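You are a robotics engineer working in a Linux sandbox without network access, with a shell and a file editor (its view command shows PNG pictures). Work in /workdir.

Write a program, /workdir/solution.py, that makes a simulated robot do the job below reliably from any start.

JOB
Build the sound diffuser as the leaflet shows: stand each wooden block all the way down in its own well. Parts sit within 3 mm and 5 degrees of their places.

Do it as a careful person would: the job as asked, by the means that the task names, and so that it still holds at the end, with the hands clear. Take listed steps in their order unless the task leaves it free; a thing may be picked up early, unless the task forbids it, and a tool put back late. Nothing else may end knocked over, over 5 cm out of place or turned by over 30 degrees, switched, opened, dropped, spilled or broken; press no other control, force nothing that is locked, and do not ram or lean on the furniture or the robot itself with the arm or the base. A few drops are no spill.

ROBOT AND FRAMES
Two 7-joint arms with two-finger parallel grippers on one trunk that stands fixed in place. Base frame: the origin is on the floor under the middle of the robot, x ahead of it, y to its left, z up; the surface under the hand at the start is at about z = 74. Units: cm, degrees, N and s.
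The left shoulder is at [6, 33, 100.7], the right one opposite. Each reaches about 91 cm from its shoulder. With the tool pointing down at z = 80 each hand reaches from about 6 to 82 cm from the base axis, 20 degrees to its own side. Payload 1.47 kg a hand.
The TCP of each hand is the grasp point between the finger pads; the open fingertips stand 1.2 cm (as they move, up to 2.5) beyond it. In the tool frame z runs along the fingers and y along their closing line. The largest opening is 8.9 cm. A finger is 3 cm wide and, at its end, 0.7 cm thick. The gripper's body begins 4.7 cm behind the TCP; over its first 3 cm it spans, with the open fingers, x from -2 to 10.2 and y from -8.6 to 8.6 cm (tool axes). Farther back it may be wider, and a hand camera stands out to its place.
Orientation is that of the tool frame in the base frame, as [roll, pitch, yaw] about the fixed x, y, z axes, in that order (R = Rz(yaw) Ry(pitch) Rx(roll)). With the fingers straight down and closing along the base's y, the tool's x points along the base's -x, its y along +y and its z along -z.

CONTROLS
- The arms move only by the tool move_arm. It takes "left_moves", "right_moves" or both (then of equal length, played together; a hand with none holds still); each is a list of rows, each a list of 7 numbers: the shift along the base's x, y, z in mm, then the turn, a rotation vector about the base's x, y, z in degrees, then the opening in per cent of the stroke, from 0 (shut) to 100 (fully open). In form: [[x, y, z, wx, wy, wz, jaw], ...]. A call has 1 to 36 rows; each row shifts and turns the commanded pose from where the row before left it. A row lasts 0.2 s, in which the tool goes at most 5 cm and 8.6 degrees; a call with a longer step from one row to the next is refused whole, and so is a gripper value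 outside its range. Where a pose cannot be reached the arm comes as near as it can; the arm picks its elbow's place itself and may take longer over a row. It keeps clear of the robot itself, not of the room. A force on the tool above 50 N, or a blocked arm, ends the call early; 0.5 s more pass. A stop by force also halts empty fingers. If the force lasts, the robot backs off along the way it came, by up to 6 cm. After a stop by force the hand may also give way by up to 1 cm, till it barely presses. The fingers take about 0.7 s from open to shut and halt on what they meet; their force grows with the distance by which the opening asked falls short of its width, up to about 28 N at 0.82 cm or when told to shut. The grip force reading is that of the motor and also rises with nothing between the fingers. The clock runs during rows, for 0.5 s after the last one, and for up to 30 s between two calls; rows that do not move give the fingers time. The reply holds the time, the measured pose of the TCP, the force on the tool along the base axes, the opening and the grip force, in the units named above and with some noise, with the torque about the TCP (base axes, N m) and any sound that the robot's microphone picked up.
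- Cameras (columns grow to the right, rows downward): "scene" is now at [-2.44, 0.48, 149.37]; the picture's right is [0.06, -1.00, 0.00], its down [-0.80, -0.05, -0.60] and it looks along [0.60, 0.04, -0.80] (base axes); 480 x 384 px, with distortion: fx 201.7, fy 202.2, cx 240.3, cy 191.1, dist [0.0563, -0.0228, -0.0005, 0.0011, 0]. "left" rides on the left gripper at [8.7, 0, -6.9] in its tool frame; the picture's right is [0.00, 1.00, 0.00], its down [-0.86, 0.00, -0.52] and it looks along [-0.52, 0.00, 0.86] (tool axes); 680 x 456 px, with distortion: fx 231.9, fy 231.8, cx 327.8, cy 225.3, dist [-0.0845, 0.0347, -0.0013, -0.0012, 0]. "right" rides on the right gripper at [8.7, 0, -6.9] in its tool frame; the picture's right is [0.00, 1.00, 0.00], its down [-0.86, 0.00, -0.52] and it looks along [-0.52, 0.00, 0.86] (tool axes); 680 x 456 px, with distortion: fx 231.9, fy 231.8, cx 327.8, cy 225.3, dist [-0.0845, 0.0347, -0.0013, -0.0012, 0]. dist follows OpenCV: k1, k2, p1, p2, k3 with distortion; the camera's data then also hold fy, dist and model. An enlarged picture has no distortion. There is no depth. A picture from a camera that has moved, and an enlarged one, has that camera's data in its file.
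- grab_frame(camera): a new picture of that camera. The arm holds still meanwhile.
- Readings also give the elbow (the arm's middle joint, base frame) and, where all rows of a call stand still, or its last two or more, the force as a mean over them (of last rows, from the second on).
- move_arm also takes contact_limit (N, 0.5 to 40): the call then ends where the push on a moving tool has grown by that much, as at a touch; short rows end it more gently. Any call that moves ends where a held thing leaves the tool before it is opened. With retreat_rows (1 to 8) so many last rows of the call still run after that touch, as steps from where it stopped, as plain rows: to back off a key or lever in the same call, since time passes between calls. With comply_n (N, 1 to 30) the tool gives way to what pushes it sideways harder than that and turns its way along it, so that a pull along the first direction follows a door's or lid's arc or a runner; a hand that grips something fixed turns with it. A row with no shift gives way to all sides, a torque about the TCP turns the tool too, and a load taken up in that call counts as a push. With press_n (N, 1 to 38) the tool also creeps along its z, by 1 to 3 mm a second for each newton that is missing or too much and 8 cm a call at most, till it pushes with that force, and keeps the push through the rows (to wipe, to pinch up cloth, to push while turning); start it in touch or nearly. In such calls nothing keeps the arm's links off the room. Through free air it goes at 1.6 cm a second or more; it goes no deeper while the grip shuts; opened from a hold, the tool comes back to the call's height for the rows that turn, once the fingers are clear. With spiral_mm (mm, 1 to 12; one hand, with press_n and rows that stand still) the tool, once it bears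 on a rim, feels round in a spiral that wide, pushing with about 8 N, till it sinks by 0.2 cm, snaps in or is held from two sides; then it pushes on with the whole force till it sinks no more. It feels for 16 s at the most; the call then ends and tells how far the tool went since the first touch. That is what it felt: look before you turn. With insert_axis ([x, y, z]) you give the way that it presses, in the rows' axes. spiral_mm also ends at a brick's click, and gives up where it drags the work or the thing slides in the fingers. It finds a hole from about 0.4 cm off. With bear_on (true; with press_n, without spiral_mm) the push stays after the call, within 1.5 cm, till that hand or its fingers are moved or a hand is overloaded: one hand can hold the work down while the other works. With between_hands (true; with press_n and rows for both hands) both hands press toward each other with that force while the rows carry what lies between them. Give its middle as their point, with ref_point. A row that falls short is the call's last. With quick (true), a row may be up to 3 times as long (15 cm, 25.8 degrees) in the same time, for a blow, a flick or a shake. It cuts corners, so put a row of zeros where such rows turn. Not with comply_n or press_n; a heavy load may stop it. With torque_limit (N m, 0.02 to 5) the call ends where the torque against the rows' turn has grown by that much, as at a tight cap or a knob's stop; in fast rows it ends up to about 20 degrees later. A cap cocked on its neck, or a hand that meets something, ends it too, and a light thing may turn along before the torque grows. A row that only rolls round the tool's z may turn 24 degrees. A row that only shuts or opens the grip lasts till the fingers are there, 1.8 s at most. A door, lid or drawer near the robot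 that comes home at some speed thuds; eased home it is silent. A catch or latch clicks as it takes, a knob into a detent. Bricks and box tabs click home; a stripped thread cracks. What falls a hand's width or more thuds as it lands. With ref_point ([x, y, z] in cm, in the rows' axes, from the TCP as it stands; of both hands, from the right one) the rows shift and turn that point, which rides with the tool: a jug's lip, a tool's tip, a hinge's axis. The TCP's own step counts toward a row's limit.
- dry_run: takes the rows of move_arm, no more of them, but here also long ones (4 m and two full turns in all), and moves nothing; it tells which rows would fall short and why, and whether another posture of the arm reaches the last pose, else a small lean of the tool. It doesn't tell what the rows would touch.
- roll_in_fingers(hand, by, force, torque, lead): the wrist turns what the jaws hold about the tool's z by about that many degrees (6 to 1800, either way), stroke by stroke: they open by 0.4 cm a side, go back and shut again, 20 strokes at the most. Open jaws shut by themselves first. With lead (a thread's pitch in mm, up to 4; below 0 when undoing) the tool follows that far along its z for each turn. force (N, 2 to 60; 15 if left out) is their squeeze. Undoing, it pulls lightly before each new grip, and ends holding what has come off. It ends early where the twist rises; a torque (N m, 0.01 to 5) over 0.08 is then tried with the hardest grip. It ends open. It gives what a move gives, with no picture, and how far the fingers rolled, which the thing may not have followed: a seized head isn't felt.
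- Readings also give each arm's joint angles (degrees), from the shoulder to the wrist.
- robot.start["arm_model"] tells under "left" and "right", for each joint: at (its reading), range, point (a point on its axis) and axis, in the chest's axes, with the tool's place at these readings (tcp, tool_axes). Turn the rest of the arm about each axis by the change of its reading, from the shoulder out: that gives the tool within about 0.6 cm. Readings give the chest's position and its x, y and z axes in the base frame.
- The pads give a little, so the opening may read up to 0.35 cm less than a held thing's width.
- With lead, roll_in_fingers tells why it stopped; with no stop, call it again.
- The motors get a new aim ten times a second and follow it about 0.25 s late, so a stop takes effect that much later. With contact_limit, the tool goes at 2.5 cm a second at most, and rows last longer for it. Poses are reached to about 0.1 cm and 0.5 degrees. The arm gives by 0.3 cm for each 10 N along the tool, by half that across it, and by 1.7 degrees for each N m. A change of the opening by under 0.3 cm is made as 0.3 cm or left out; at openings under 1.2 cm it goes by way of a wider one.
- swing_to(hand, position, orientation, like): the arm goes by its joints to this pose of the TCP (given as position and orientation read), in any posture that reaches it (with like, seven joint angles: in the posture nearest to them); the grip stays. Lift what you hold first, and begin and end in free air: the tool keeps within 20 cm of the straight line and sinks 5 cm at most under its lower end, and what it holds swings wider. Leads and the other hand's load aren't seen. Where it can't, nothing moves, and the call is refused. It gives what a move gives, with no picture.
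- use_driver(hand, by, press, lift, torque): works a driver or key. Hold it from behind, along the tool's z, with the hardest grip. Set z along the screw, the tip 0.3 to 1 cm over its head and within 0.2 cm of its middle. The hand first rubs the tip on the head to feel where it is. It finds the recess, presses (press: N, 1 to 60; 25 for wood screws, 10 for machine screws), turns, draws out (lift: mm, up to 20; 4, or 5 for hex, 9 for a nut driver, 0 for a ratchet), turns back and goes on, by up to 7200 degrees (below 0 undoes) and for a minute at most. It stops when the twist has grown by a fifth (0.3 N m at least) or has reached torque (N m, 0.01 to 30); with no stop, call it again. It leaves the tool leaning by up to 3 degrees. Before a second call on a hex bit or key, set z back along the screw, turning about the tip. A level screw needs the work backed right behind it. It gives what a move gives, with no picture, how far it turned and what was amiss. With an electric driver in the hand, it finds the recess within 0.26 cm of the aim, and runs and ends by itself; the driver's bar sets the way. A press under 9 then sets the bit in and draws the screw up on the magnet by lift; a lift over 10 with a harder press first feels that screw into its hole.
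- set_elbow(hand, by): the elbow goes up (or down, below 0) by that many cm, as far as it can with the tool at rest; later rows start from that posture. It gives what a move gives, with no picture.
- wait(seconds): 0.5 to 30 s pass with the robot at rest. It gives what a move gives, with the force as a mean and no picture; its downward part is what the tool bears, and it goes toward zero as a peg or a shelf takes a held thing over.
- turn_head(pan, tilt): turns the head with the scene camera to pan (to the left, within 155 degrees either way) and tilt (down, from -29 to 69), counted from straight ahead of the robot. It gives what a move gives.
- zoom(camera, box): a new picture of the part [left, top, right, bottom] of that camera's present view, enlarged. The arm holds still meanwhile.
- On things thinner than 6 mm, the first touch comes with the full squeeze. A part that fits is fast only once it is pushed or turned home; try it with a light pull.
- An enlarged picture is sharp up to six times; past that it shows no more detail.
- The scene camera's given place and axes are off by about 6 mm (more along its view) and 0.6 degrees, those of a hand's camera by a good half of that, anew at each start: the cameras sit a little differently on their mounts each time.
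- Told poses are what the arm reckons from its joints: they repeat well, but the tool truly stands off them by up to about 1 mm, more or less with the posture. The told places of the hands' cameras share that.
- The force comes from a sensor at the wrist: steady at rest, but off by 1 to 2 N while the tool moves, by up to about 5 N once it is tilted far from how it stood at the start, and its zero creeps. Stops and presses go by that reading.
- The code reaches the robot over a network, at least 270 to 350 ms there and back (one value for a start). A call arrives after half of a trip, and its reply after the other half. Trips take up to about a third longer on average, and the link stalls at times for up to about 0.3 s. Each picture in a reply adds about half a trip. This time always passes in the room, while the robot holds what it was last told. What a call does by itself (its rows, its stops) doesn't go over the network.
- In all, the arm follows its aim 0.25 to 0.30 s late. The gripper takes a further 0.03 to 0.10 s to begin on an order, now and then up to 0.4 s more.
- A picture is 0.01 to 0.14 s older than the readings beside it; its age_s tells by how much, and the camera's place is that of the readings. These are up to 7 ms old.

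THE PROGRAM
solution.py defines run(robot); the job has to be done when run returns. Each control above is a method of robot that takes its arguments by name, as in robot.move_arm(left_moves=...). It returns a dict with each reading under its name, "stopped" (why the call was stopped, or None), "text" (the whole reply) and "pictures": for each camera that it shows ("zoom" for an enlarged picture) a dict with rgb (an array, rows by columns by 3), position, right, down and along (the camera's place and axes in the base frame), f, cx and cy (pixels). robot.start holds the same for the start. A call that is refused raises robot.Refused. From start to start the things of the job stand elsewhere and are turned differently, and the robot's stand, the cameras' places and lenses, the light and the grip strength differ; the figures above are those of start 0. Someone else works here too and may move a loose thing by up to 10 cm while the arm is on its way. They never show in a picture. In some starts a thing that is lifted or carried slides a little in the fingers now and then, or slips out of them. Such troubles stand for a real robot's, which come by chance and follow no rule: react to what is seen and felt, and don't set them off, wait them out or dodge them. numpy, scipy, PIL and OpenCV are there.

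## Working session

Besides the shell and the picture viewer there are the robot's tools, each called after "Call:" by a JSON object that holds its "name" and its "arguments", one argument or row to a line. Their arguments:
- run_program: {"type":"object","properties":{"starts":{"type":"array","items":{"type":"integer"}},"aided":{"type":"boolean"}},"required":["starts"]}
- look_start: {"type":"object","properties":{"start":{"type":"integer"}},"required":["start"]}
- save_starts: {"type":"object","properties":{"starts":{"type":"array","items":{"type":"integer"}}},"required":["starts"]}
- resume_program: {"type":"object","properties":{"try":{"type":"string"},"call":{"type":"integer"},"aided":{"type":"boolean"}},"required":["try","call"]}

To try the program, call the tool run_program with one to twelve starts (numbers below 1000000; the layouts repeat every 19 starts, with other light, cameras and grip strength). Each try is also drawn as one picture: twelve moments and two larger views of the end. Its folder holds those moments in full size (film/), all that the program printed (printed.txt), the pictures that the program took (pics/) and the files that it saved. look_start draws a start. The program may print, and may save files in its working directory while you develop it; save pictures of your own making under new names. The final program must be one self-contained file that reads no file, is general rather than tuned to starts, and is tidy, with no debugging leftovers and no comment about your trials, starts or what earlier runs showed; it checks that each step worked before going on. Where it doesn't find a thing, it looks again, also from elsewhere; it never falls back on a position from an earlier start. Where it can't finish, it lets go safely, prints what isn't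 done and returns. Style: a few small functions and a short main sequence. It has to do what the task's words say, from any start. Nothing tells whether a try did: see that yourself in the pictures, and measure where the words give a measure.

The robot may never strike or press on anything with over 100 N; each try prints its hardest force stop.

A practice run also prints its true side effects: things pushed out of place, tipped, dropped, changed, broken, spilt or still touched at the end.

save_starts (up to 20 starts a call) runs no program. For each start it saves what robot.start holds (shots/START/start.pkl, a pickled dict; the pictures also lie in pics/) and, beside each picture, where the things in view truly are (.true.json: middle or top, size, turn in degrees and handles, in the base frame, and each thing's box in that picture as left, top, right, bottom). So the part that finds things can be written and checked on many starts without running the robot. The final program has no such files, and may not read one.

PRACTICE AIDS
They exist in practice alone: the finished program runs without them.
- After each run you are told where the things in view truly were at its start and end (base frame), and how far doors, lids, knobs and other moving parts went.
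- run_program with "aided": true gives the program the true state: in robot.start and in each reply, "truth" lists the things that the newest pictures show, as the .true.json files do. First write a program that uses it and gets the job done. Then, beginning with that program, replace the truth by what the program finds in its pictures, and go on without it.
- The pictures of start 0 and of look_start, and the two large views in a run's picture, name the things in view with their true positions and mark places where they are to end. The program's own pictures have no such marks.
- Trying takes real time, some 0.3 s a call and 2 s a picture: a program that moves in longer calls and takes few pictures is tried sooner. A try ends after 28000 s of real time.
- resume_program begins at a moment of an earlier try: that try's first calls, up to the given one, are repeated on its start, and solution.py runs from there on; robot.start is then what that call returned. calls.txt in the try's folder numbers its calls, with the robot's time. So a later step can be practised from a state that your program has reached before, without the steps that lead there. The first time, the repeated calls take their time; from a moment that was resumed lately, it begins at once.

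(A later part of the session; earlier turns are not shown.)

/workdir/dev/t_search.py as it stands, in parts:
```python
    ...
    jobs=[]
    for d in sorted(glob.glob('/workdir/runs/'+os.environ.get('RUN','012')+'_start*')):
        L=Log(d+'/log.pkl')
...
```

Call:
{"name": "run_program", "arguments": {
  "starts": [42,43,44,45,46,47,48,49,50,51,52,53],
  "aided": true
}}

```text
start 42: the program ran to its end; ended at 1458 s after 623 calls; force stops 0; side effects: none; picture: runs/014_start42/film.png
truly, at the start (base frame, cm): white diffuser block middle [43.5, 3.9, 75.5], turned 37.0 degrees; white diffuser block middle [47.9, 38.6, 75.5], turned 112.0 degrees; white diffuser block middle [80.3, 29.4, 75.5], turned 154.0 degrees; white diffuser block middle [37.3, 50.9, 75.5], turned 147.0 degrees; white diffuser block middle [40.6, 14.8, 75.5], turned 66.0 degrees; orange diffuser block middle [52.0, -29.8, 76.7], turned 175.0 degrees; orange diffuser block middle [46.6, -18.2, 76.7], turned -177.0 degrees; orange diffuser block middle [75.5, 8.5, 76.7], turned 173.0 degrees; orange diffuser block middle [71.8, -0.9, 76.7], turned 166.0 degrees; orange diffuser block middle [75.5, 37.0, 76.7], turned 39.0 degrees; teal diffuser block middle [31.1, 23.0, 78.0], turned -76.0 degrees; teal diffuser block middle [56.5, -12.4, 78.0], turned 46.0 degrees; teal diffuser block middle [67.0, -14.0, 78.0], turned 172.0 degrees; teal diffuser block middle [77.3, 50.5, 78.0], turned -172.0 degrees; brown diffuser block middle [69.4, -27.7, 79.2], turned 47.0 degrees; brown diffuser block middle [53.6, 29.7, 79.2], turned 8.0 degrees
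truly, at the end (base frame, cm): white diffuser block middle [56.0, 3.0, 76.7], turned 90.0 degrees; white diffuser block middle [64.0, 15.0, 76.7], turned 0.0 degrees; white diffuser block middle [60.0, 6.9, 76.7], turned -180.0 degrees; white diffuser block middle [52.0, 18.9, 76.7], turned 90.0 degrees; white diffuser block middle [56.0, 11.0, 76.7], turned 90.0 degrees; orange diffuser block middle [52.0, 7.0, 77.9], turned 180.0 degrees; orange diffuser block middle [64.0, 3.0, 77.9], turned -180.0 degrees; orange diffuser block middle [64.0, 10.9, 77.9], turned 90.0 degrees; orange diffuser block middle [56.0, 15.0, 77.9], turned -90.0 degrees; orange diffuser block middle [60.0, 19.0, 77.9], turned 180.0 degrees; teal diffuser block middle [52.0, 15.0, 79.2], turned -90.0 degrees; teal diffuser block middle [56.0, 7.0, 79.2], turned 90.0 degrees; teal diffuser block middle [60.0, 3.0, 79.2], turned 180.0 degrees; teal diffuser block middle [64.0, 18.9, 79.2], turned -180.0 degrees; brown diffuser block middle [52.0, 3.0, 80.4], turned 90.0 degrees; brown diffuser block middle [56.0, 19.0, 80.4], turned 0.0 degrees
FORCED drop in row 5 of 8
FORCED drop in row 4 of 7
FORCED drop in row 2 of 5
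FORCED drop in row 2 of 5
All blocks are seated.

start 43: the program ran to its end; ended at 1374 s after 589 calls; force stops 0; side effects: none; picture: runs/014_start43/film.png
truly, at the start (base frame, cm): white diffuser block middle [70.8, -18.7, 75.5], turned -164.0 degrees; white diffuser block middle [63.9, 7.4, 75.5], turned 169.0 degrees; white diffuser block middle [70.3, -12.3, 75.5], turned 44.0 degrees; white diffuser block middle [45.0, 11.6, 75.5], turned 56.0 degrees; white diffuser block middle [73.5, -31.5, 75.5], turned -177.0 degrees; orange diffuser block middle [38.8, -37.3, 76.7], turned -163.0 degrees; orange diffuser block middle [68.8, -45.2, 76.7], turned 59.0 degrees; orange diffuser block middle [55.9, -34.7, 76.7], turned 8.0 degrees; orange diffuser block middle [49.8, 23.1, 76.7], turned -137.0 degrees; orange diffuser block middle [74.4, 28.1, 76.7], turned 3.0 degrees; teal diffuser block middle [70.1, 1.3, 78.0], turned 56.0 degrees; teal diffuser block middle [42.9, -5.7, 78.0], turned -116.0 degrees; teal diffuser block middle [64.2, -31.1, 78.0], turned -25.0 degrees; teal diffuser block middle [56.4, 8.8, 78.0], turned -173.0 degrees; brown diffuser block middle [77.2, -50.0, 79.2], turned -55.0 degrees; brown diffuser block middle [61.6, 31.4, 79.2], turned 154.0 degrees
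truly, at the end (base frame, cm): white diffuser block middle [60.0, -13.0, 76.7], turned -90.0 degrees; white diffuser block middle [56.0, -9.0, 76.7], turned -180.0 degrees; white diffuser block middle [64.0, -5.0, 76.7], turned 0.0 degrees; white diffuser block middle [52.0, -1.0, 76.7], turned 0.0 degrees; white diffuser block middle [55.9, -17.0, 76.7], turned 180.0 degrees; orange diffuser block middle [52.0, -13.0, 77.9], turned -180.0 degrees; orange diffuser block middle [64.0, -17.0, 77.9], turned 90.0 degrees; orange diffuser block middle [64.0, -9.1, 77.9], turned 90.0 degrees; orange diffuser block middle [56.0, -5.1, 77.9], turned -180.0 degrees; orange diffuser block middle [60.0, -1.0, 77.9], turned 0.0 degrees; teal diffuser block middle [64.0, -1.0, 79.2], turned 90.0 degrees; teal diffuser block middle [56.0, -13.1, 79.2], turned -180.0 degrees; teal diffuser block middle [60.0, -17.0, 79.2], turned 0.0 degrees; teal diffuser block middle [52.0, -5.1, 79.2], turned 180.0 degrees; brown diffuser block middle [64.0, -13.0, 80.4], turned 0.0 degrees; brown diffuser block middle [56.0, -1.1, 80.4], turned 180.0 degrees
FORCED drop in row 5 of 6
FORCED drop in row 7 of 8
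FORCED drop in row 5 of 8
All blocks are seated.

start 44: the program ran to its end; ended at 3986 s after 1762 calls; force stops 0; side effects: none; picture: runs/014_start44/film.png
truly, at the start (base frame, cm): white diffuser block middle [60.5, -25.0, 75.5], turned -125.0 degrees; white diffuser block middle [59.1, 52.9, 75.5], turned -154.0 degrees; white diffuser block middle [59.0, 28.8, 75.5], turned -179.0 degrees; white diffuser block middle [74.7, 17.5, 75.5], turned 169.0 degrees; white diffuser block middle [51.4, -2.5, 75.5], turned -15.0 degrees; orange diffuser block middle [58.8, -12.6, 76.7], turned -113.0 degrees; orange diffuser block middle [50.7, -21.3, 76.7], turned -49.0 degrees; orange diffuser block middle [46.4, 14.3, 76.7], turned -8.0 degrees; orange diffuser block middle [85.2, 38.0, 76.7], turned -44.0 degrees; orange diffuser block middle [55.2, 43.4, 76.7], turned -52.0 degrees; teal diffuser block middle [46.5, 29.4, 78.0], turned 25.0 degrees; teal diffuser block middle [76.1, -3.6, 78.0], turned -65.0 degrees; teal diffuser block middle [75.8, 6.3, 78.0], turned 178.0 degrees; teal diffuser block middle [69.4, 33.0, 78.0], turned 4.0 degrees; brown diffuser block middle [45.7, -12.4, 79.2], turned 31.0 degrees; brown diffuser block middle [49.0, 38.0, 79.2], turned -103.0 degrees
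truly, at the end (base frame, cm): 
stopped in row 7 (left hand): the held thing left the tool; the commanded pose is now the measured one
the fingers missed the orange block
FORCED drop in row 3 of 6
FORCED drop in row 12 of 16
FORCED drop in row 9 of 10
FORCED drop in row 3 of 6
FORCED drop in row 3 of 7
the left hand fell short of its aim
stopped in row 7 (left hand): the held thing left the tool; the commanded pose is now the measured one
no way was found to go on with the white blocks
FORCED drop in row 4 of 6
stopped in row 8 (left hand): the held thing left the tool; the commanded pose is now the measured one
the left hand fell short of its aim
stopped in row 5 (left hand): the held thing left the tool; the commanded pose is now the measured one
the left hand fell short of its aim
stopped in row 7 (right hand): the held thing left the tool; the commanded pose is now the measured one
the left hand fell short of its aim
stopped in row 6 (left hand): the held thing left the tool; the commanded pose is now the measured one
the left hand fell short of its aim
stopped in row 9 (left hand): the held thing left the tool; the commanded pose is now the measured one
Not done: [('teal', (1, 4)), ('teal', (2, 3)), ('brown', (0, 3)), ('brown', (1, 2)), ('brown', (2, 0)), ('brown', (3, 4))]

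start 45: the program ran to its end; ended at 1692 s after 723 calls; force stops 0; side effects: none; picture: runs/014_start45/film.png
truly, at the start (base frame, cm): white diffuser block middle [40.6, -37.0, 75.5], turned -131.0 degrees; white diffuser block middle [41.4, 2.2, 75.5], turned -41.0 degrees; white diffuser block middle [60.8, 31.0, 75.5], turned 142.0 degrees; white diffuser block middle [59.6, 17.5, 75.5], turned 161.0 degrees; white diffuser block middle [75.8, -9.4, 75.5], turned 13.0 degrees; orange diffuser block middle [51.7, -37.8, 76.7], turned 38.0 degrees; orange diffuser block middle [69.4, -25.5, 76.7], turned -110.0 degrees; orange diffuser block middle [57.7, -24.8, 76.7], turned -84.0 degrees; orange diffuser block middle [44.3, -11.3, 76.7], turned 21.0 degrees; orange diffuser block middle [48.8, 34.7, 76.7], turned -17.0 degrees; teal diffuser block middle [71.4, 0.9, 78.0], turned 86.0 degrees; teal diffuser block middle [76.5, -29.7, 78.0], turned -10.0 degrees; teal diffuser block middle [47.6, -26.1, 78.0], turned -116.0 degrees; teal diffuser block middle [72.2, 15.0, 78.0], turned -143.0 degrees; brown diffuser block middle [80.0, -36.6, 79.2], turned -175.0 degrees; brown diffuser block middle [46.1, 23.2, 79.2], turned 40.0 degrees
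truly, at the end (base frame, cm): white diffuser block middle [56.0, -12.0, 76.7], turned -90.0 degrees; white diffuser block middle [56.0, -4.0, 76.7], turned 0.0 degrees; white diffuser block middle [52.0, 4.0, 76.7], turned 180.0 degrees; white diffuser block middle [64.0, 0.0, 76.7], turned -90.0 degrees; white diffuser block middle [60.0, -8.0, 76.7], turned 0.0 degrees; orange diffuser block middle [64.0, -12.0, 77.9], turned 0.0 degrees; orange diffuser block middle [52.0, -8.0, 77.9], turned -90.0 degrees; orange diffuser block middle [64.0, -4.0, 77.9], turned 0.0 degrees; orange diffuser block middle [56.0, -0.1, 77.9], turned 90.0 degrees; orange diffuser block middle [60.0, 3.9, 77.9], turned 0.0 degrees; teal diffuser block middle [64.0, 3.9, 79.2], turned 90.0 degrees; teal diffuser block middle [60.0, -12.0, 79.2], turned 0.0 degrees; teal diffuser block middle [56.0, -8.0, 79.2], turned -90.0 degrees; teal diffuser block middle [52.0, 0.0, 79.2], turned -90.0 degrees; brown diffuser block middle [52.0, -12.1, 80.4], turned -90.0 degrees; brown diffuser block middle [64.0, -8.1, 80.4], turned 90.0 degrees
FORCED drop in row 1 of 4
FORCED drop in row 3 of 4
the fingers missed the white block
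FORCED drop in row 4 of 10
FORCED drop in row 4 of 6
FORCED drop in row 4 of 6
the left hand fell short of its aim
All blocks are seated.

start 46: the program ran to its end; ended at 1810 s after 783 calls; force stops 0; side effects: none; picture: runs/014_start46/film.png
truly, at the start (base frame, cm): white diffuser block middle [70.6, -9.4, 75.5], turned -49.0 degrees; white diffuser block middle [52.8, 38.8, 75.5], turned 121.0 degrees; white diffuser block middle [59.7, 43.3, 75.5], turned -13.0 degrees; white diffuser block middle [38.5, 13.5, 75.5], turned 34.0 degrees; white diffuser block middle [46.4, -4.9, 75.5], turned 133.0 degrees; orange diffuser block middle [69.4, -31.6, 76.7], turned -179.0 degrees; orange diffuser block middle [62.3, -16.2, 76.7], turned -15.0 degrees; orange diffuser block middle [52.8, -12.4, 76.7], turned -160.0 degrees; orange diffuser block middle [39.4, 3.4, 76.7], turned 43.0 degrees; orange diffuser block middle [55.9, 29.9, 76.7], turned 27.0 degrees; teal diffuser block middle [64.1, 57.9, 78.0], turned 178.0 degrees; teal diffuser block middle [52.9, -27.5, 78.0], turned 133.0 degrees; teal diffuser block middle [60.1, -26.0, 78.0], turned 108.0 degrees; teal diffuser block middle [75.8, 38.7, 78.0], turned -129.0 degrees; brown diffuser block middle [61.5, -3.5, 79.2], turned 151.0 degrees; brown diffuser block middle [65.8, 24.4, 79.2], turned 86.0 degrees
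truly, at the end (base frame, cm): white diffuser block middle [56.0, 3.0, 76.7], turned -90.0 degrees; white diffuser block middle [56.0, 11.0, 76.7], turned 90.0 degrees; white diffuser block middle [52.0, 18.9, 76.7], turned 0.0 degrees; white diffuser block middle [64.0, 15.0, 76.7], turned 180.0 degrees; white diffuser block middle [60.0, 6.9, 76.7], turned 90.0 degrees; orange diffuser block middle [52.0, 7.0, 77.9], turned -180.0 degrees; orange diffuser block middle [60.0, 19.0, 77.9], turned -90.0 degrees; orange diffuser block middle [64.0, 2.9, 77.9], turned -180.0 degrees; orange diffuser block middle [64.0, 10.9, 77.9], turned 0.0 degrees; orange diffuser block middle [56.0, 14.9, 77.9], turned 0.0 degrees; teal diffuser block middle [52.0, 14.9, 79.2], turned 180.0 degrees; teal diffuser block middle [56.0, 7.0, 79.2], turned -180.0 degrees; teal diffuser block middle [60.0, 3.0, 79.2], turned -180.0 degrees; teal diffuser block middle [64.0, 18.9, 79.2], turned -180.0 degrees; brown diffuser block middle [52.0, 3.0, 80.4], turned 90.0 degrees; brown diffuser block middle [64.0, 7.0, 80.4], turned 0.0 degrees
the right hand fell short of its aim
the fingers missed the white block
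FORCED drop in row 8 of 11
FORCED drop in row 4 of 8
FORCED drop in row 6 of 8
FORCED drop in row 4 of 7
FORCED drop in row 2 of 4
All blocks are seated.

start 47: the program ran to its end; ended at 1392 s after 600 calls; force stops 0; side effects: none; picture: runs/014_start47/film.png
truly, at the start (base frame, cm): white diffuser block middle [58.7, -26.2, 75.5], turned 98.0 degrees; white diffuser block middle [60.8, 25.9, 75.5], turned -94.0 degrees; white diffuser block middle [72.4, 11.2, 75.5], turned -40.0 degrees; white diffuser block middle [75.0, 21.6, 75.5], turned 115.0 degrees; white diffuser block middle [50.9, -18.3, 75.5], turned -164.0 degrees; orange diffuser block middle [76.0, -31.8, 76.7], turned -72.0 degrees; orange diffuser block middle [65.1, -19.7, 76.7], turned 75.0 degrees; orange diffuser block middle [70.2, -0.4, 76.7], turned 127.0 degrees; orange diffuser block middle [81.3, 23.0, 76.7], turned 67.0 degrees; orange diffuser block middle [49.8, 35.9, 76.7], turned 136.0 degrees; teal diffuser block middle [44.9, 24.8, 78.0], turned -81.0 degrees; teal diffuser block middle [39.4, -34.8, 78.0], turned 171.0 degrees; teal diffuser block middle [59.1, -40.1, 78.0], turned -82.0 degrees; teal diffuser block middle [65.0, 18.7, 78.0], turned 82.0 degrees; brown diffuser block middle [48.1, -25.7, 79.2], turned -151.0 degrees; brown diffuser block middle [54.1, 46.4, 79.2], turned 123.0 degrees
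truly, at the end (base frame, cm): white diffuser block middle [56.0, -7.0, 76.7], turned -180.0 degrees; white diffuser block middle [52.0, 8.9, 76.7], turned 180.0 degrees; white diffuser block middle [56.0, 1.0, 76.7], turned 0.0 degrees; white diffuser block middle [64.0, 5.0, 76.7], turned 90.0 degrees; white diffuser block middle [60.0, -3.0, 76.7], turned 90.0 degrees; orange diffuser block middle [64.0, -7.0, 77.9], turned -90.0 degrees; orange diffuser block middle [56.0, 5.0, 77.9], turned 180.0 degrees; orange diffuser block middle [64.0, 0.9, 77.9], turned 90.0 degrees; orange diffuser block middle [52.0, -3.0, 77.9], turned 90.0 degrees; orange diffuser block middle [60.0, 8.9, 77.9], turned 90.0 degrees; teal diffuser block middle [52.0, 5.0, 79.2], turned -90.0 degrees; teal diffuser block middle [56.0, -3.0, 79.2], turned 180.0 degrees; teal diffuser block middle [60.0, -7.1, 79.2], turned -90.0 degrees; teal diffuser block middle [64.0, 9.0, 79.2], turned 90.0 degrees; brown diffuser block middle [52.0, -7.0, 80.4], turned -90.0 degrees; brown diffuser block middle [56.0, 8.9, 80.4], turned 90.0 degrees
FORCED drop in row 1 of 7
the fingers missed the white block
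FORCED drop in row 5 of 13
FORCED drop in row 5 of 8
All blocks are seated.

start 48: the program ran to its end; ended at 351 s after 141 calls; force stops 0; side effects: none; picture: runs/014_start48/film.png
truly, at the start (base frame, cm): white diffuser block middle [74.8, -35.3, 75.5], turned 24.0 degrees; white diffuser block middle [72.4, 21.4, 75.5], turned 26.0 degrees; white diffuser block middle [67.7, 30.2, 75.5], turned 160.0 degrees; white diffuser block middle [57.0, 24.8, 75.5], turned 30.0 degrees; white diffuser block middle [48.2, -38.8, 75.5], turned -168.0 degrees; orange diffuser block middle [37.7, -7.3, 76.7], turned 80.0 degrees; orange diffuser block middle [67.2, -30.3, 76.7], turned -10.0 degrees; orange diffuser block middle [72.1, -7.2, 76.7], turned -21.0 degrees; orange diffuser block middle [59.0, 38.9, 76.7], turned 3.0 degrees; orange diffuser block middle [44.2, 2.8, 76.7], turned 111.0 degrees; teal diffuser block middle [62.3, 16.0, 78.0], turned -81.0 degrees; teal diffuser block middle [39.5, -20.8, 78.0], turned 167.0 degrees; teal diffuser block middle [67.2, -17.4, 78.0], turned -120.0 degrees; teal diffuser block middle [45.1, -3.6, 78.0], turned -89.0 degrees; brown diffuser block middle [60.3, -28.0, 79.2], turned 24.0 degrees; brown diffuser block middle [49.0, 44.1, 79.2], turned 150.0 degrees
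truly, at the end (base frame, cm): white diffuser block middle [75.3, -35.0, 75.5], turned 21.0 degrees; white diffuser block middle [72.4, 21.4, 75.5], turned 26.0 degrees; white diffuser block middle [67.7, 30.2, 75.5], turned 160.0 degrees; white diffuser block middle [57.0, 24.8, 75.5], turned 30.0 degrees; white diffuser block middle [60.0, -3.0, 76.7], turned 180.0 degrees; orange diffuser block middle [37.7, -7.3, 76.7], turned 80.0 degrees; orange diffuser block middle [67.2, -30.3, 76.7], turned -10.0 degrees; orange diffuser block middle [72.1, -7.2, 76.7], turned -21.0 degrees; orange diffuser block middle [59.0, 38.9, 76.7], turned 3.0 degrees; orange diffuser block middle [44.2, 2.8, 76.7], turned 111.0 degrees; teal diffuser block middle [62.3, 16.0, 78.0], turned -81.0 degrees; teal diffuser block middle [39.5, -20.8, 78.0], turned 167.0 degrees; teal diffuser block middle [67.2, -17.4, 78.0], turned -120.0 degrees; teal diffuser block middle [45.1, -3.6, 78.0], turned -89.0 degrees; brown diffuser block middle [60.3, -28.0, 79.2], turned 24.0 degrees; brown diffuser block middle [49.0, 44.1, 79.2], turned 150.0 degrees
stopped in row 10 (right hand): the held thing left the tool; the commanded pose is now the measured one
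FORCED drop in row 6 of 7
   ~~~~~~~~~~~~~~~~~~~^^^^^^^^^^^^^^^^^^^^^^^^^^^^^^^^^^^^^^^^^^^^^^^^^^^^^^^^^^^^^^^^^^^^^^^^^^^^^^^^^^^^
                                  like=[-35, -45, 0, 120, 0, 100, -35]))
                                  ^^^^^^^^^^^^^^^^^^^^^^^^^^^^^^^^^^^^^
  File "solution.py", line 1080, in call
    r = r or getattr(s.r, n)(**k)
             ~~~~~~~~~~~~~~~^^^^^
           ~~~~~~~~~~~~^^
Refused: it found no way there; nothing moved

start 49: the program ran to its end; ended at 2258 s after 989 calls; force stops 0; side effects: none; picture: runs/014_start49/film.png
truly, at the start (base frame, cm): white diffuser block middle [66.2, -25.0, 75.5], turned -92.0 degrees; white diffuser block middle [76.2, 8.1, 75.5], turned -11.0 degrees; white diffuser block middle [69.1, 30.3, 75.5], turned -72.0 degrees; white diffuser block middle [55.2, 32.5, 75.5], turned -9.0 degrees; white diffuser block middle [46.7, -36.6, 75.5], turned 107.0 degrees; orange diffuser block middle [62.0, -40.6, 76.7], turned -55.0 degrees; orange diffuser block middle [70.5, -6.0, 76.7], turned -101.0 degrees; orange diffuser block middle [69.5, -41.3, 76.7], turned -35.0 degrees; orange diffuser block middle [54.9, 14.3, 76.7], turned -72.0 degrees; orange diffuser block middle [81.0, 25.1, 76.7], turned 139.0 degrees; teal diffuser block middle [45.6, 15.0, 78.0], turned -8.0 degrees; teal diffuser block middle [71.7, 1.9, 78.0], turned -3.0 degrees; teal diffuser block middle [79.8, -31.5, 78.0], turned 178.0 degrees; teal diffuser block middle [45.2, -7.5, 78.0], turned 83.0 degrees; brown diffuser block middle [55.2, -21.7, 79.2], turned 26.0 degrees; brown diffuser block middle [63.1, 24.0, 79.2], turned 103.0 degrees
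truly, at the end (base frame, cm): white diffuser block middle [56.0, -4.0, 76.7], turned -90.0 degrees; white diffuser block middle [56.0, -12.1, 76.7], turned 0.0 degrees; white diffuser block middle [64.0, -0.1, 76.7], turned -90.0 degrees; white diffuser block middle [52.0, 3.9, 76.7], turned 90.0 degrees; white diffuser block middle [60.0, -8.0, 76.7], turned 90.0 degrees; orange diffuser block middle [64.0, -12.0, 77.9], turned 0.0 degrees; orange diffuser block middle [64.0, -4.1, 77.9], turned 0.0 degrees; orange diffuser block middle [56.0, -0.1, 77.9], turned 180.0 degrees; orange diffuser block middle [52.0, -8.0, 77.9], turned 90.0 degrees; orange diffuser block middle [60.0, 4.0, 77.9], turned -180.0 degrees; teal diffuser block middle [52.0, -0.1, 79.2], turned -90.0 degrees; teal diffuser block middle [56.0, -8.1, 79.2], turned 0.0 degrees; teal diffuser block middle [60.0, -12.0, 79.2], turned 180.0 degrees; teal diffuser block middle [64.0, 3.9, 79.2], turned 90.0 degrees; brown diffuser block middle [52.0, -12.1, 80.4], turned 90.0 degrees; brown diffuser block middle [56.0, 3.9, 80.4], turned 90.0 degrees
FORCED drop in row 1 of 6
FORCED drop in row 4 of 10
stopped in row 4 (right hand): the held thing left the tool; the commanded pose is now the measured one
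FORCED drop in row 9 of 10
FORCED drop in row 4 of 6
stopped in row 4 (left hand): the held thing left the tool; the commanded pose is now the measured one
stopped in row 6 (left hand): the held thing left the tool; the commanded pose is now the measured one
stopped in row 5 (left hand): the held thing left the tool; the commanded pose is now the measured one
stopped in row 5 (right hand): the held thing left the tool; the commanded pose is now the measured one
FORCED drop in row 1 of 5
FORCED drop in row 23 of 25
All blocks are seated.

start 50: the program ran to its end; ended at 1576 s after 677 calls; force stops 0; side effects: none; picture: runs/014_start50/film.png
truly, at the start (base frame, cm): white diffuser block middle [39.9, -4.3, 75.5], turned 6.0 degrees; white diffuser block middle [54.8, 36.5, 75.5], turned -41.0 degrees; white diffuser block middle [50.9, -4.0, 75.5], turned -44.0 degrees; white diffuser block middle [60.9, 51.3, 75.5], turned -31.0 degrees; white diffuser block middle [71.9, 0.4, 75.5], turned 107.0 degrees; orange diffuser block middle [63.2, -23.3, 76.7], turned 21.0 degrees; orange diffuser block middle [38.9, -20.8, 76.7], turned 131.0 degrees; orange diffuser block middle [76.7, -12.6, 76.7], turned -179.0 degrees; orange diffuser block middle [70.1, 27.9, 76.7], turned -116.0 degrees; orange diffuser block middle [48.0, 27.9, 76.7], turned -97.0 degrees; teal diffuser block middle [40.8, 34.3, 78.0], turned 30.0 degrees; teal diffuser block middle [57.9, -10.3, 78.0], turned 157.0 degrees; teal diffuser block middle [38.1, -13.7, 78.0], turned 116.0 degrees; teal diffuser block middle [33.7, 16.7, 78.0], turned -39.0 degrees; brown diffuser block middle [49.7, -18.1, 79.2], turned -167.0 degrees; brown diffuser block middle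 [70.9, 20.3, 79.2], turned -128.0 degrees
truly, at the end (base frame, cm): 
FORCED drop in row 6 of 11
FORCED drop in row 4 of 8
FORCED drop in row 5 of 10
FORCED drop in row 2 of 7
FORCED drop in row 2 of 4
All blocks are seated.

start 51: the program ran to its end; ended at 7426 s after 3528 calls; force stops 0; side effects: none; picture: runs/014_start51/film.png
truly, at the start (base frame, cm): white diffuser block middle [40.1, -12.7, 75.5], turned -49.0 degrees; white diffuser block middle [69.6, 16.1, 75.5], turned -97.0 degrees; white diffuser block middle [45.4, 13.1, 75.5], turned 27.0 degrees; white diffuser block middle [52.8, 28.5, 75.5], turned 57.0 degrees; white diffuser block middle [49.6, -9.5, 75.5], turned -29.0 degrees; orange diffuser block middle [44.4, -1.5, 76.7], turned -89.0 degrees; orange diffuser block middle [68.7, -35.7, 76.7], turned -169.0 degrees; orange diffuser block middle [38.1, -0.2, 76.7], turned -58.0 degrees; orange diffuser block middle [72.8, 4.6, 76.7], turned -113.0 degrees; orange diffuser block middle [42.6, 42.6, 76.7], turned 121.0 degrees; teal diffuser block middle [50.7, 21.6, 78.0], turned -139.0 degrees; teal diffuser block middle [59.1, -35.4, 78.0], turned 173.0 degrees; teal diffuser block middle [57.2, -18.8, 78.0], turned 39.0 degrees; teal diffuser block middle [80.9, 34.2, 78.0], turned 173.0 degrees; brown diffuser block middle [67.3, -14.9, 79.2], turned -115.0 degrees; brown diffuser block middle [65.0, 36.9, 79.2], turned -26.0 degrees
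truly, at the end (base frame, cm): white diffuser block middle [56.0, -2.0, 76.7], turned 0.0 degrees; white diffuser block middle [56.0, 6.0, 76.7], turned 180.0 degrees; white diffuser block middle [52.0, 13.9, 76.7], turned 90.0 degrees; white diffuser block middle [64.0, 10.0, 76.7], turned 179.0 degrees; white diffuser block middle [60.0, 2.0, 76.7], turned -90.0 degrees; orange diffuser block middle [52.0, 2.0, 77.9], turned -90.0 degrees; orange diffuser block middle [64.0, -3.4, 77.9], turned 180.0 degrees; orange diffuser block middle [56.0, 10.0, 77.9], turned -90.0 degrees; orange diffuser block middle [64.0, 6.0, 77.9], turned -180.0 degrees; orange diffuser block middle [60.0, 14.0, 77.9], turned 90.0 degrees; teal diffuser block middle [52.0, 10.0, 79.2], turned 180.0 degrees; teal diffuser block middle [59.5, -1.4, 79.5], turned 175.0 degrees; teal diffuser block middle [55.7, 2.0, 79.3], turned 0.0 degrees; teal diffuser block middle [64.0, 14.0, 79.2], turned 0.0 degrees; brown diffuser block middle [52.0, -2.0, 80.4], turned -90.0 degrees; brown diffuser block middle [60.0, 5.9, 80.4], turned 0.0 degrees
the fingers missed the white block
FORCED drop in row 3 of 7
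FORCED drop in row 12 of 14
FORCED drop in row 10 of 11
FORCED drop in row 2 of 4
FORCED drop in row 5 of 6
FORCED drop in row 3 of 9
the teal block would not go down
the teal block would not go down
stopped in row 7 (left hand): the held thing left the tool; the commanded pose is now the measured one
stopped in row 4 (left hand): the held thing left the tool; the commanded pose is now the measured one
the brown block would not go down
the brown block would not go down
stopped in row 4 (right hand): the held thing left the tool; the commanded pose is now the measured one
stopped in row 4 (right hand): the held thing left the tool; the commanded pose is now the measured one
stopped in row 4 (right hand): the held thing left the tool; the commanded pose is now the measured one
the brown block would not go down
stopped in row 4 (right hand): the held thing left the tool; the commanded pose is now the measured one
the brown block is not where it was
Not done: [('white', (1, 3)), ('orange', (0, 4)), ('teal', (1, 4)), ('brown', (0, 3)), ('brown', (2, 0))]

start 52: the program ran to its end; ended at 1650 s after 712 calls; force stops 0; side effects: none; picture: runs/014_start52/film.png
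truly, at the start (base frame, cm): white diffuser block middle [60.2, -31.4, 75.5], turned -69.0 degrees; white diffuser block middle [48.3, 27.1, 75.5], turned 147.0 degrees; white diffuser block middle [64.5, 57.4, 75.5], turned 56.0 degrees; white diffuser block middle [71.4, 23.6, 75.5], turned 178.0 degrees; white diffuser block middle [35.9, -14.8, 75.5], turned 117.0 degrees; orange diffuser block middle [34.7, -8.2, 76.7], turned 146.0 degrees; orange diffuser block middle [56.7, -19.1, 76.7], turned 90.0 degrees; orange diffuser block middle [74.9, -27.5, 76.7], turned -25.0 degrees; orange diffuser block middle [61.9, 38.5, 76.7], turned 96.0 degrees; orange diffuser block middle [72.0, 30.0, 76.7], turned -102.0 degrees; teal diffuser block middle [50.3, 41.1, 78.0], turned 74.0 degrees; teal diffuser block middle [53.5, -5.0, 78.0], turned 163.0 degrees; teal diffuser block middle [36.0, -25.5, 78.0], turned 178.0 degrees; teal diffuser block middle [64.6, 27.1, 78.0], turned -6.0 degrees; brown diffuser block middle [72.0, 16.5, 79.2], turned -125.0 degrees; brown diffuser block middle [36.5, 25.7, 79.2], turned -6.0 degrees
truly, at the end (base frame, cm): white diffuser block middle [56.0, 3.0, 76.7], turned 90.0 degrees; white diffuser block middle [64.0, 14.9, 76.7], turned 180.0 degrees; white diffuser block middle [52.0, 18.9, 76.7], turned 0.0 degrees; white diffuser block middle [60.0, 7.0, 76.7], turned -90.0 degrees; white diffuser block middle [56.0, 10.9, 76.7], turned 180.0 degrees; orange diffuser block middle [56.0, 14.9, 77.9], turned 90.0 degrees; orange diffuser block middle [64.0, 2.9, 77.9], turned 90.0 degrees; orange diffuser block middle [52.0, 7.0, 77.9], turned -90.0 degrees; orange diffuser block middle [60.0, 18.9, 77.9], turned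 90.0 degrees; orange diffuser block middle [64.0, 10.9, 77.9], turned 180.0 degrees; teal diffuser block middle [64.0, 19.0, 79.2], turned 89.0 degrees; teal diffuser block middle [52.0, 14.9, 79.2], turned 180.0 degrees; teal diffuser block middle [60.0, 3.0, 79.2], turned -90.0 degrees; teal diffuser block middle [56.0, 6.9, 79.2], turned 90.0 degrees; brown diffuser block middle [60.0, 10.9, 80.4], turned -90.0 degrees; brown diffuser block middle [56.0, 18.9, 80.4], turned 0.0 degrees
FORCED drop in row 9 of 12
FORCED drop in row 4 of 6
FORCED drop in row 5 of 7
FORCED drop in row 2 of 7
stopped in row 7 (left hand): the held thing left the tool; the commanded pose is now the measured one
FORCED drop in row 2 of 17
stopped in row 4 (left hand): the held thing left the tool; the commanded pose is now the measured one
All blocks are seated.

start 53: the program ran to its end; ended at 1753 s after 751 calls; force stops 0; side effects: none; picture: runs/014_start53/film.png
truly, at the start (base frame, cm): white diffuser block middle [68.8, -12.4, 75.5], turned -129.0 degrees; white diffuser block middle [45.3, 29.7, 75.5], turned 34.0 degrees; white diffuser block middle [54.2, 48.5, 75.5], turned -147.0 degrees; white diffuser block middle [62.3, 38.0, 75.5], turned 170.0 degrees; white diffuser block middle [62.2, -19.8, 75.5], turned -171.0 degrees; orange diffuser block middle [43.1, 18.6, 76.7], turned 162.0 degrees; orange diffuser block middle [72.9, -5.7, 76.7], turned 106.0 degrees; orange diffuser block middle [59.3, 0.8, 76.7], turned -42.0 degrees; orange diffuser block middle [34.4, 27.0, 76.7], turned -48.0 degrees; orange diffuser block middle [62.9, 51.5, 76.7], turned 132.0 degrees; teal diffuser block middle [75.8, 25.4, 78.0], turned 31.0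 degrees; teal diffuser block middle [40.9, -5.9, 78.0], turned 83.0 degrees; teal diffuser block middle [34.6, -21.9, 78.0], turned -117.0 degrees; teal diffuser block middle [47.8, 55.4, 78.0], turned -38.0 degrees; brown diffuser block middle [65.3, 4.8, 79.2], turned -4.0 degrees; brown diffuser block middle [51.8, 36.4, 79.2], turned 86.0 degrees
truly, at the end (base frame, cm): white diffuser block middle [60.0, 17.0, 76.7], turned -90.0 degrees; white diffuser block middle [52.0, 29.0, 76.7], turned 90.0 degrees; white diffuser block middle [64.0, 25.0, 76.7], turned -90.0 degrees; white diffuser block middle [56.0, 20.9, 76.7], turned 90.0 degrees; white diffuser block middle [56.0, 12.9, 76.7], turned 180.0 degrees; orange diffuser block middle [64.0, 21.0, 77.9], turned 90.0 degrees; orange diffuser block middle [52.0, 17.0, 77.9], turned 90.0 degrees; orange diffuser block middle [64.0, 13.0, 77.9], turned 0.0 degrees; orange diffuser block middle [56.0, 25.0, 77.9], turned -90.0 degrees; orange diffuser block middle [60.0, 29.0, 77.9], turned 90.0 degrees; teal diffuser block middle [64.0, 29.0, 79.2], turned 90.0 degrees; teal diffuser block middle [56.0, 16.9, 79.2], turned 90.0 degrees; teal diffuser block middle [60.0, 13.0, 79.2], turned -90.0 degrees; teal diffuser block middle [52.0, 25.0, 79.2], turned -90.0 degrees; brown diffuser block middle [60.0, 21.0, 80.4], turned 90.0 degrees; brown diffuser block middle [56.0, 29.0, 80.4], turned 90.0 degrees
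FORCED drop in row 1 of 11
FORCED drop in row 7 of 11
FORCED drop in row 10 of 14
FORCED drop in row 17 of 20
FORCED drop in row 6 of 8
FORCED drop in row 5 of 9
All blocks are seated.
```

```bash
cd /workdir; cat > dev/story.sh <<'E'
#!/bin/bash
# story.sh dir from to [all]
python3 - "$@" <<'P'
import sys,re,glob
d=glob.glob('/workdir/runs/'+sys.argv[1]+'*')[0]; a,b=int(sys.argv[2]),int(sys.argv[3]); full=len(sys.argv)>4
for l in open(d+'/out.txt'):
    m=re.match(r'\[(\d+) t\d+ r\d+\] (.*)',l)
    if not m or not a<=int(m[1])<=b: continue
    s=m[2]
    if not full and not re.match(r'MOVE|TROUBLE in (carry|choose|survey)|inspect|survey|  still_there False.* 3$',s): continue
    s=re.sub(r'\[\d+(, \d+)+\]','',s); s=re.sub(r'stopped in row.*asked.*','STOP',s); s=re.sub(r'; the commanded.*| [\d.]+s$','',s)
    s=re.sub(r'(\d\.\d)\d',r'\1',s) if s.startswith('MOVE') else s
    s=re.sub(r' +',' ',s).replace('[ ','[').replace(' ]',']')
    if s.startswith('inspect') and not full: s='inspect '+s.split('=>')[1]
    print(m[1],s[:190])
P
E
chmod +x dev/story.sh; dev/story.sh 014_start48 100 141 all | tail -14; dev/story.sh 014_start44 600 1400 | head -70
```

```text
117  pre 0.72 [0. 0.01 0.09] v 44 err [-0.06 0.03 0.]
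120  hold True 0.71 15 [0. -0.02 0.14] v 45 togo [-0.05 -0.05 -2.87 -0.1 0.44 0.32] err [0.05 0. 0.07]
122  mv right [59.94, -2.89, 80.7] [-179.9, 0.2, 0.0] F [-0.5, -0.4, 0.0] w 3.6 q [11 41 23 89 -19 54 40] 
123  mv right [59.97, -2.93, 79.06] [179.6, 0.2, 0.0] F [-0.4, -0.7, 0.6] w 3.6 q [12 43 22 89 -19 53 41] STOP
124  mv right [59.97, -2.94, 79.04] [179.9, 0.0, -0.1] F [-2.9, -2.6, 10.4] w 3.6 q [12 43 22 89 -19 52 40] 
127  still_there True white [59.94 -2.99 76.7] slant 0 yaw -0 well (1, 3) 0.74 0.62 [-0.04 0.07 0.03] err [-0.06 0.01 0.] v 46 1
128 MOVE 3 right white [74.8 -35.3 75.5] slant 0 yaw 24 -> [55.9 1.0 76.7] slant 0 tilts 0 0 grip [0. 0. 2.2]
133  mv right [74.73, -35.34, 77.73] [179.9, 0.3, 23.3] F [-0.5, -0.4, 0.2] w 5.0 q [-13 59 20 61 -19 63 -17] 
134  pre 0.72 [-0.13 0.07 -1.1] v 47 err [-0.08 0.02 0.]
137  mv right [74.72, -35.34, 93.75] [179.8, 0.2, 23.3] F [-0.5, -0.4, -0.1] w 0.0 q [-10 53 20 44 -16 84 -20] FORCED drop in row 6 of 7
137 TROUBLE in set_down FORCED drop in row 6 of 7
139 TROUBLE in carry_out FORCED drop in row 6 of 7
141 Traceback (most recent call last):
141 END 17 unfilled; setbacks 2 moves 3 cpu 41
604 TROUBLE in carry_out FORCED drop in row 3 of 6
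634 inspect  0.7 teal [79.06 -9.6 75.8] slant 90 yaw -156 err [2.96 -6. -2.2] [0.7] 
634 survey done 0.48 18 seated 12
637 MOVE 24 left teal [75.9 6.3 78.] slant 0 yaw 88 -> [65.0 3.0 79.2] slant 0 tilts 18 18 grip [0. 0.5 3.7]
653 MOVE 25 left brown [49.0 38.0 79.2] slant 0 yaw -13 -> [38.0 15. 79.2] slant 0 tilts 0 0 grip [0. 0. 1.6]
669 MOVE 26 left orange [69.0 3. 77.9] slant 0 yaw -0 well (0, 4) -> [43.0 0. 76.7] slant 0 tilts 9 9 grip [-0.3 0. 2.2]
684 MOVE 27 left orange [43.0 0. 76.7] slant 0 yaw -45 -> [69.0 3. 77.9] slant 0 tilts 9 9 grip [-0.3 0. 3.1]
694 TROUBLE in carry_out FORCED drop in row 3 of 7
724 inspect  0.69 orange [43.15 0.15 76.75] slant 0 yaw -44 err [10.15 -9.85 0.95] [0.69] 
724 survey done 0.48 18 seated 12
725 MOVE 28 left orange [43.1 0.1 76.7] slant 0 yaw -44 -> [69.0 3. 77.9] slant 0 tilts 9 9 grip [-0.2 0. 1.6]
739 TROUBLE in carry_out the left hand fell short of its aim
770 inspect  0.72 orange [69.09 2.94 77.99] slant 0 yaw 0 err [0.09 -0.06 0.09] [0.72 0.72] 
770 survey done 0.48 18 seated 13
771 MOVE 29 left teal [65.0 3.0 79.2] slant 0 yaw -0 well (1, 4) -> [43.0 0. 78.] slant 0 tilts 0 0 grip [0. 0. 3.8]
786 MOVE 30 left teal [43.0 0. 78.] slant 0 yaw -45 -> [61.0 7.0 79.2] slant 0 tilts 0 0 grip [0. 0. 3.8]
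805 MOVE 31 right brown [38.0 15. 79.2] slant 0 yaw -45 -> [38.0 15. 79.2] slant 0 tilts 0 0 grip [0. 0. 1.6]
822 MOVE 32 left orange [69.0 3. 77.9] slant 0 yaw -0 well (0, 4) -> [43.0 0. 76.7] slant 0 tilts 9 9 grip [-0.2 0. 1.6]
837 MOVE 33 left orange [43.0 0. 76.7] slant 0 yaw -45 -> [69.0 3. 77.9] slant 0 tilts 9 9 grip [-0.2 0. 2.6]
853 MOVE 34 left teal [61.0 7.0 79.2] slant 0 yaw -0 well (2, 3) -> [43.0 0. 78.] slant 0 tilts 0 0 grip [0. 0. 4.4]
869 MOVE 35 left teal [43.0 0. 78.] slant 0 yaw -45 -> [61.0 7.0 79.2] slant 0 tilts 0 0 grip [0. 0. 3.8]
878 TROUBLE in carry_out stopped in row 7 (left hand): the held thing left the tool
914  still_there False white [65.09 7.01 76.7] slant 0 yaw -0 well (1, 3) 0.28 0.0 [0. -0.03 0.38] err [0.09 0.11 0.] v 246 3
920 inspect  0.71 teal [62.95 7.11 80.02] slant 95 yaw 90 err [-12.85 0.81 2.02] [0.71 0.38] 
920 survey done 0.48 17 seated 11
942 survey done 0.4 17 seated 11
966 survey done 0.32 17 seated 11
969 MOVE 36 left teal [62.9 7.1 80.0] slant 85 yaw 90 -> [43.0 0. 75.8] slant 90 tilts 5 0 grip [0. 1.6 -2.2]
983 TROUBLE in choose_move no way was found to go on with the white blocks
1013 inspect  0.83 white [65.07 6.99 76.79] slant 0 yaw 1 err [0.07 0.09 0.09] [0.43 0.37 0.83 0.83 0.43 0.4] 
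1013 survey done 0.48 18 seated 12
1016 MOVE 37 right teal [43.0 0. 75.8] slant 90 yaw 45 -> [43.0 0. 75.8] slant 90 tilts 0 0 grip [0. 1.6 0.]
1033 MOVE 38 left teal [43.0 0. 75.8] slant 90 yaw -45 -> [38.0 0. 78.] slant 0 tilts 36 54 grip [0. 1.3 3.1]
1048 MOVE 39 left teal [38.0 0. 78.] slant 0 yaw -90 -> [61.0 7.0 79.2] slant 0 tilts 0 0 grip [0. 0. 3.8]
1058 TROUBLE in carry_out FORCED drop in row 4 of 6
1086 inspect  0.72 teal [38.14 -0.04 78.] slant 0 yaw -90 err [-8.36 -29.44 0.] [0.72] 
1086 survey done 0.48 18 seated 12
1089 MOVE 40 left teal [38.1 -0.0 78.] slant 0 yaw -90 -> [61.0 7.0 79.2] slant 0 tilts 0 0 grip [0. 0. 2.2]
1105 MOVE 41 left brown [38.0 15. 79.2] slant 0 yaw -45 -> [38.0 15. 79.2] slant 0 tilts 0 0 grip [0. 0. 5.1]
1121 MOVE 42 left orange [69.0 3. 77.9] slant 0 yaw -0 well (0, 4) -> [43.0 0. 76.7] slant 0 tilts 9 9 grip [-0.3 0. 1.2]
1130 TROUBLE in carry_out stopped in row 8 (left hand): the held thing left the tool
1160 inspect  0.67 orange [48.07 0.6 76.75] slant 180 yaw 56 err [-8.93 -6.4 -1.15] [0.67] 
1160 survey done 0.48 18 seated 12
1161 MOVE 43 left orange [48.0 0.6 76.7] slant 0 yaw 56 -> [69.0 3. 77.9] slant 0 tilts 9 9 grip [0. 0.3 3.1]
1175 TROUBLE in carry_out the left hand fell short of its aim
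1206 inspect  0.7 orange [69.08 2.96 78.05] slant 0 yaw 90 err [0.08 -0.04 0.15] [0.7 0.7] 
1206 survey done 0.48 18 seated 13
1207 MOVE 44 left teal [61.0 7.0 79.2] slant 0 yaw -0 well (2, 3) -> [43.0 0. 78.] slant 0 tilts 0 0 grip [0. 0. 3.8]
1222 MOVE 45 left teal [43.0 0. 78.] slant 0 yaw -45 -> [61.0 7.0 79.2] slant 0 tilts 0 0 grip [0. 0. 3.8]
1230 TROUBLE in carry_out stopped in row 5 (left hand): the held thing left the tool
1260 inspect  0.78 teal [48.68 4.59 75.8] slant 90 yaw -58 err [2.18 -24.81 -2.2] [0.78] 
1260 survey done 0.48 18 seated 12
1261 MOVE 46 left teal [48.6 4.5 75.8] slant 90 yaw -58 -> [38.0 0. 78.] slant 0 tilts 36 54 grip [0. 1.3 3.1]
1276 MOVE 47 left teal [38.0 0. 78.] slant 0 yaw -90 -> [61.0 7.0 79.2] slant 0 tilts 0 0 grip [0. 0. 3.8]
1292 MOVE 48 left brown [38.0 15. 79.2] slant 0 yaw -45 -> [38.0 15. 79.2] slant 0 tilts 0 0 grip [0. 0. 5.1]
1308 MOVE 49 left orange [69.0 3. 77.9] slant 0 yaw -0 well (0, 4) -> [43.0 0. 76.7] slant 0 tilts 9 9 grip [-0.2 0. 2.6]
1323 MOVE 50 left orange [43.0 0. 76.7] slant 0 yaw -45 -> [69.0 3. 77.9] slant 0 tilts 9 9 grip [-0.2 0. 2.6]
1339 MOVE 51 left teal [61.0 7.0 79.2] slant 0 yaw -0 well (2, 3) -> [43.0 0. 78.] slant 0 tilts 0 0 grip [0. 0. 2.2]
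1355 MOVE 52 left teal [43.0 0. 78.] slant 0 yaw -45 -> [61.0 7.0 79.2] slant 0 tilts 0 0 grip [0. 0. 3.8]
1371 MOVE 53 left brown [38.0 15. 79.2] slant 0 yaw -45 -> [38.0 15. 79.2] slant 0 tilts 0 0 grip [0. 0. 5.1]
1387 MOVE 54 left orange [69.0 3. 77.9] slant 0 yaw -0 well (0, 4) -> [43.0 0. 76.7] slant 0 tilts 9 9 grip [-0.2 0. 1.6]
```

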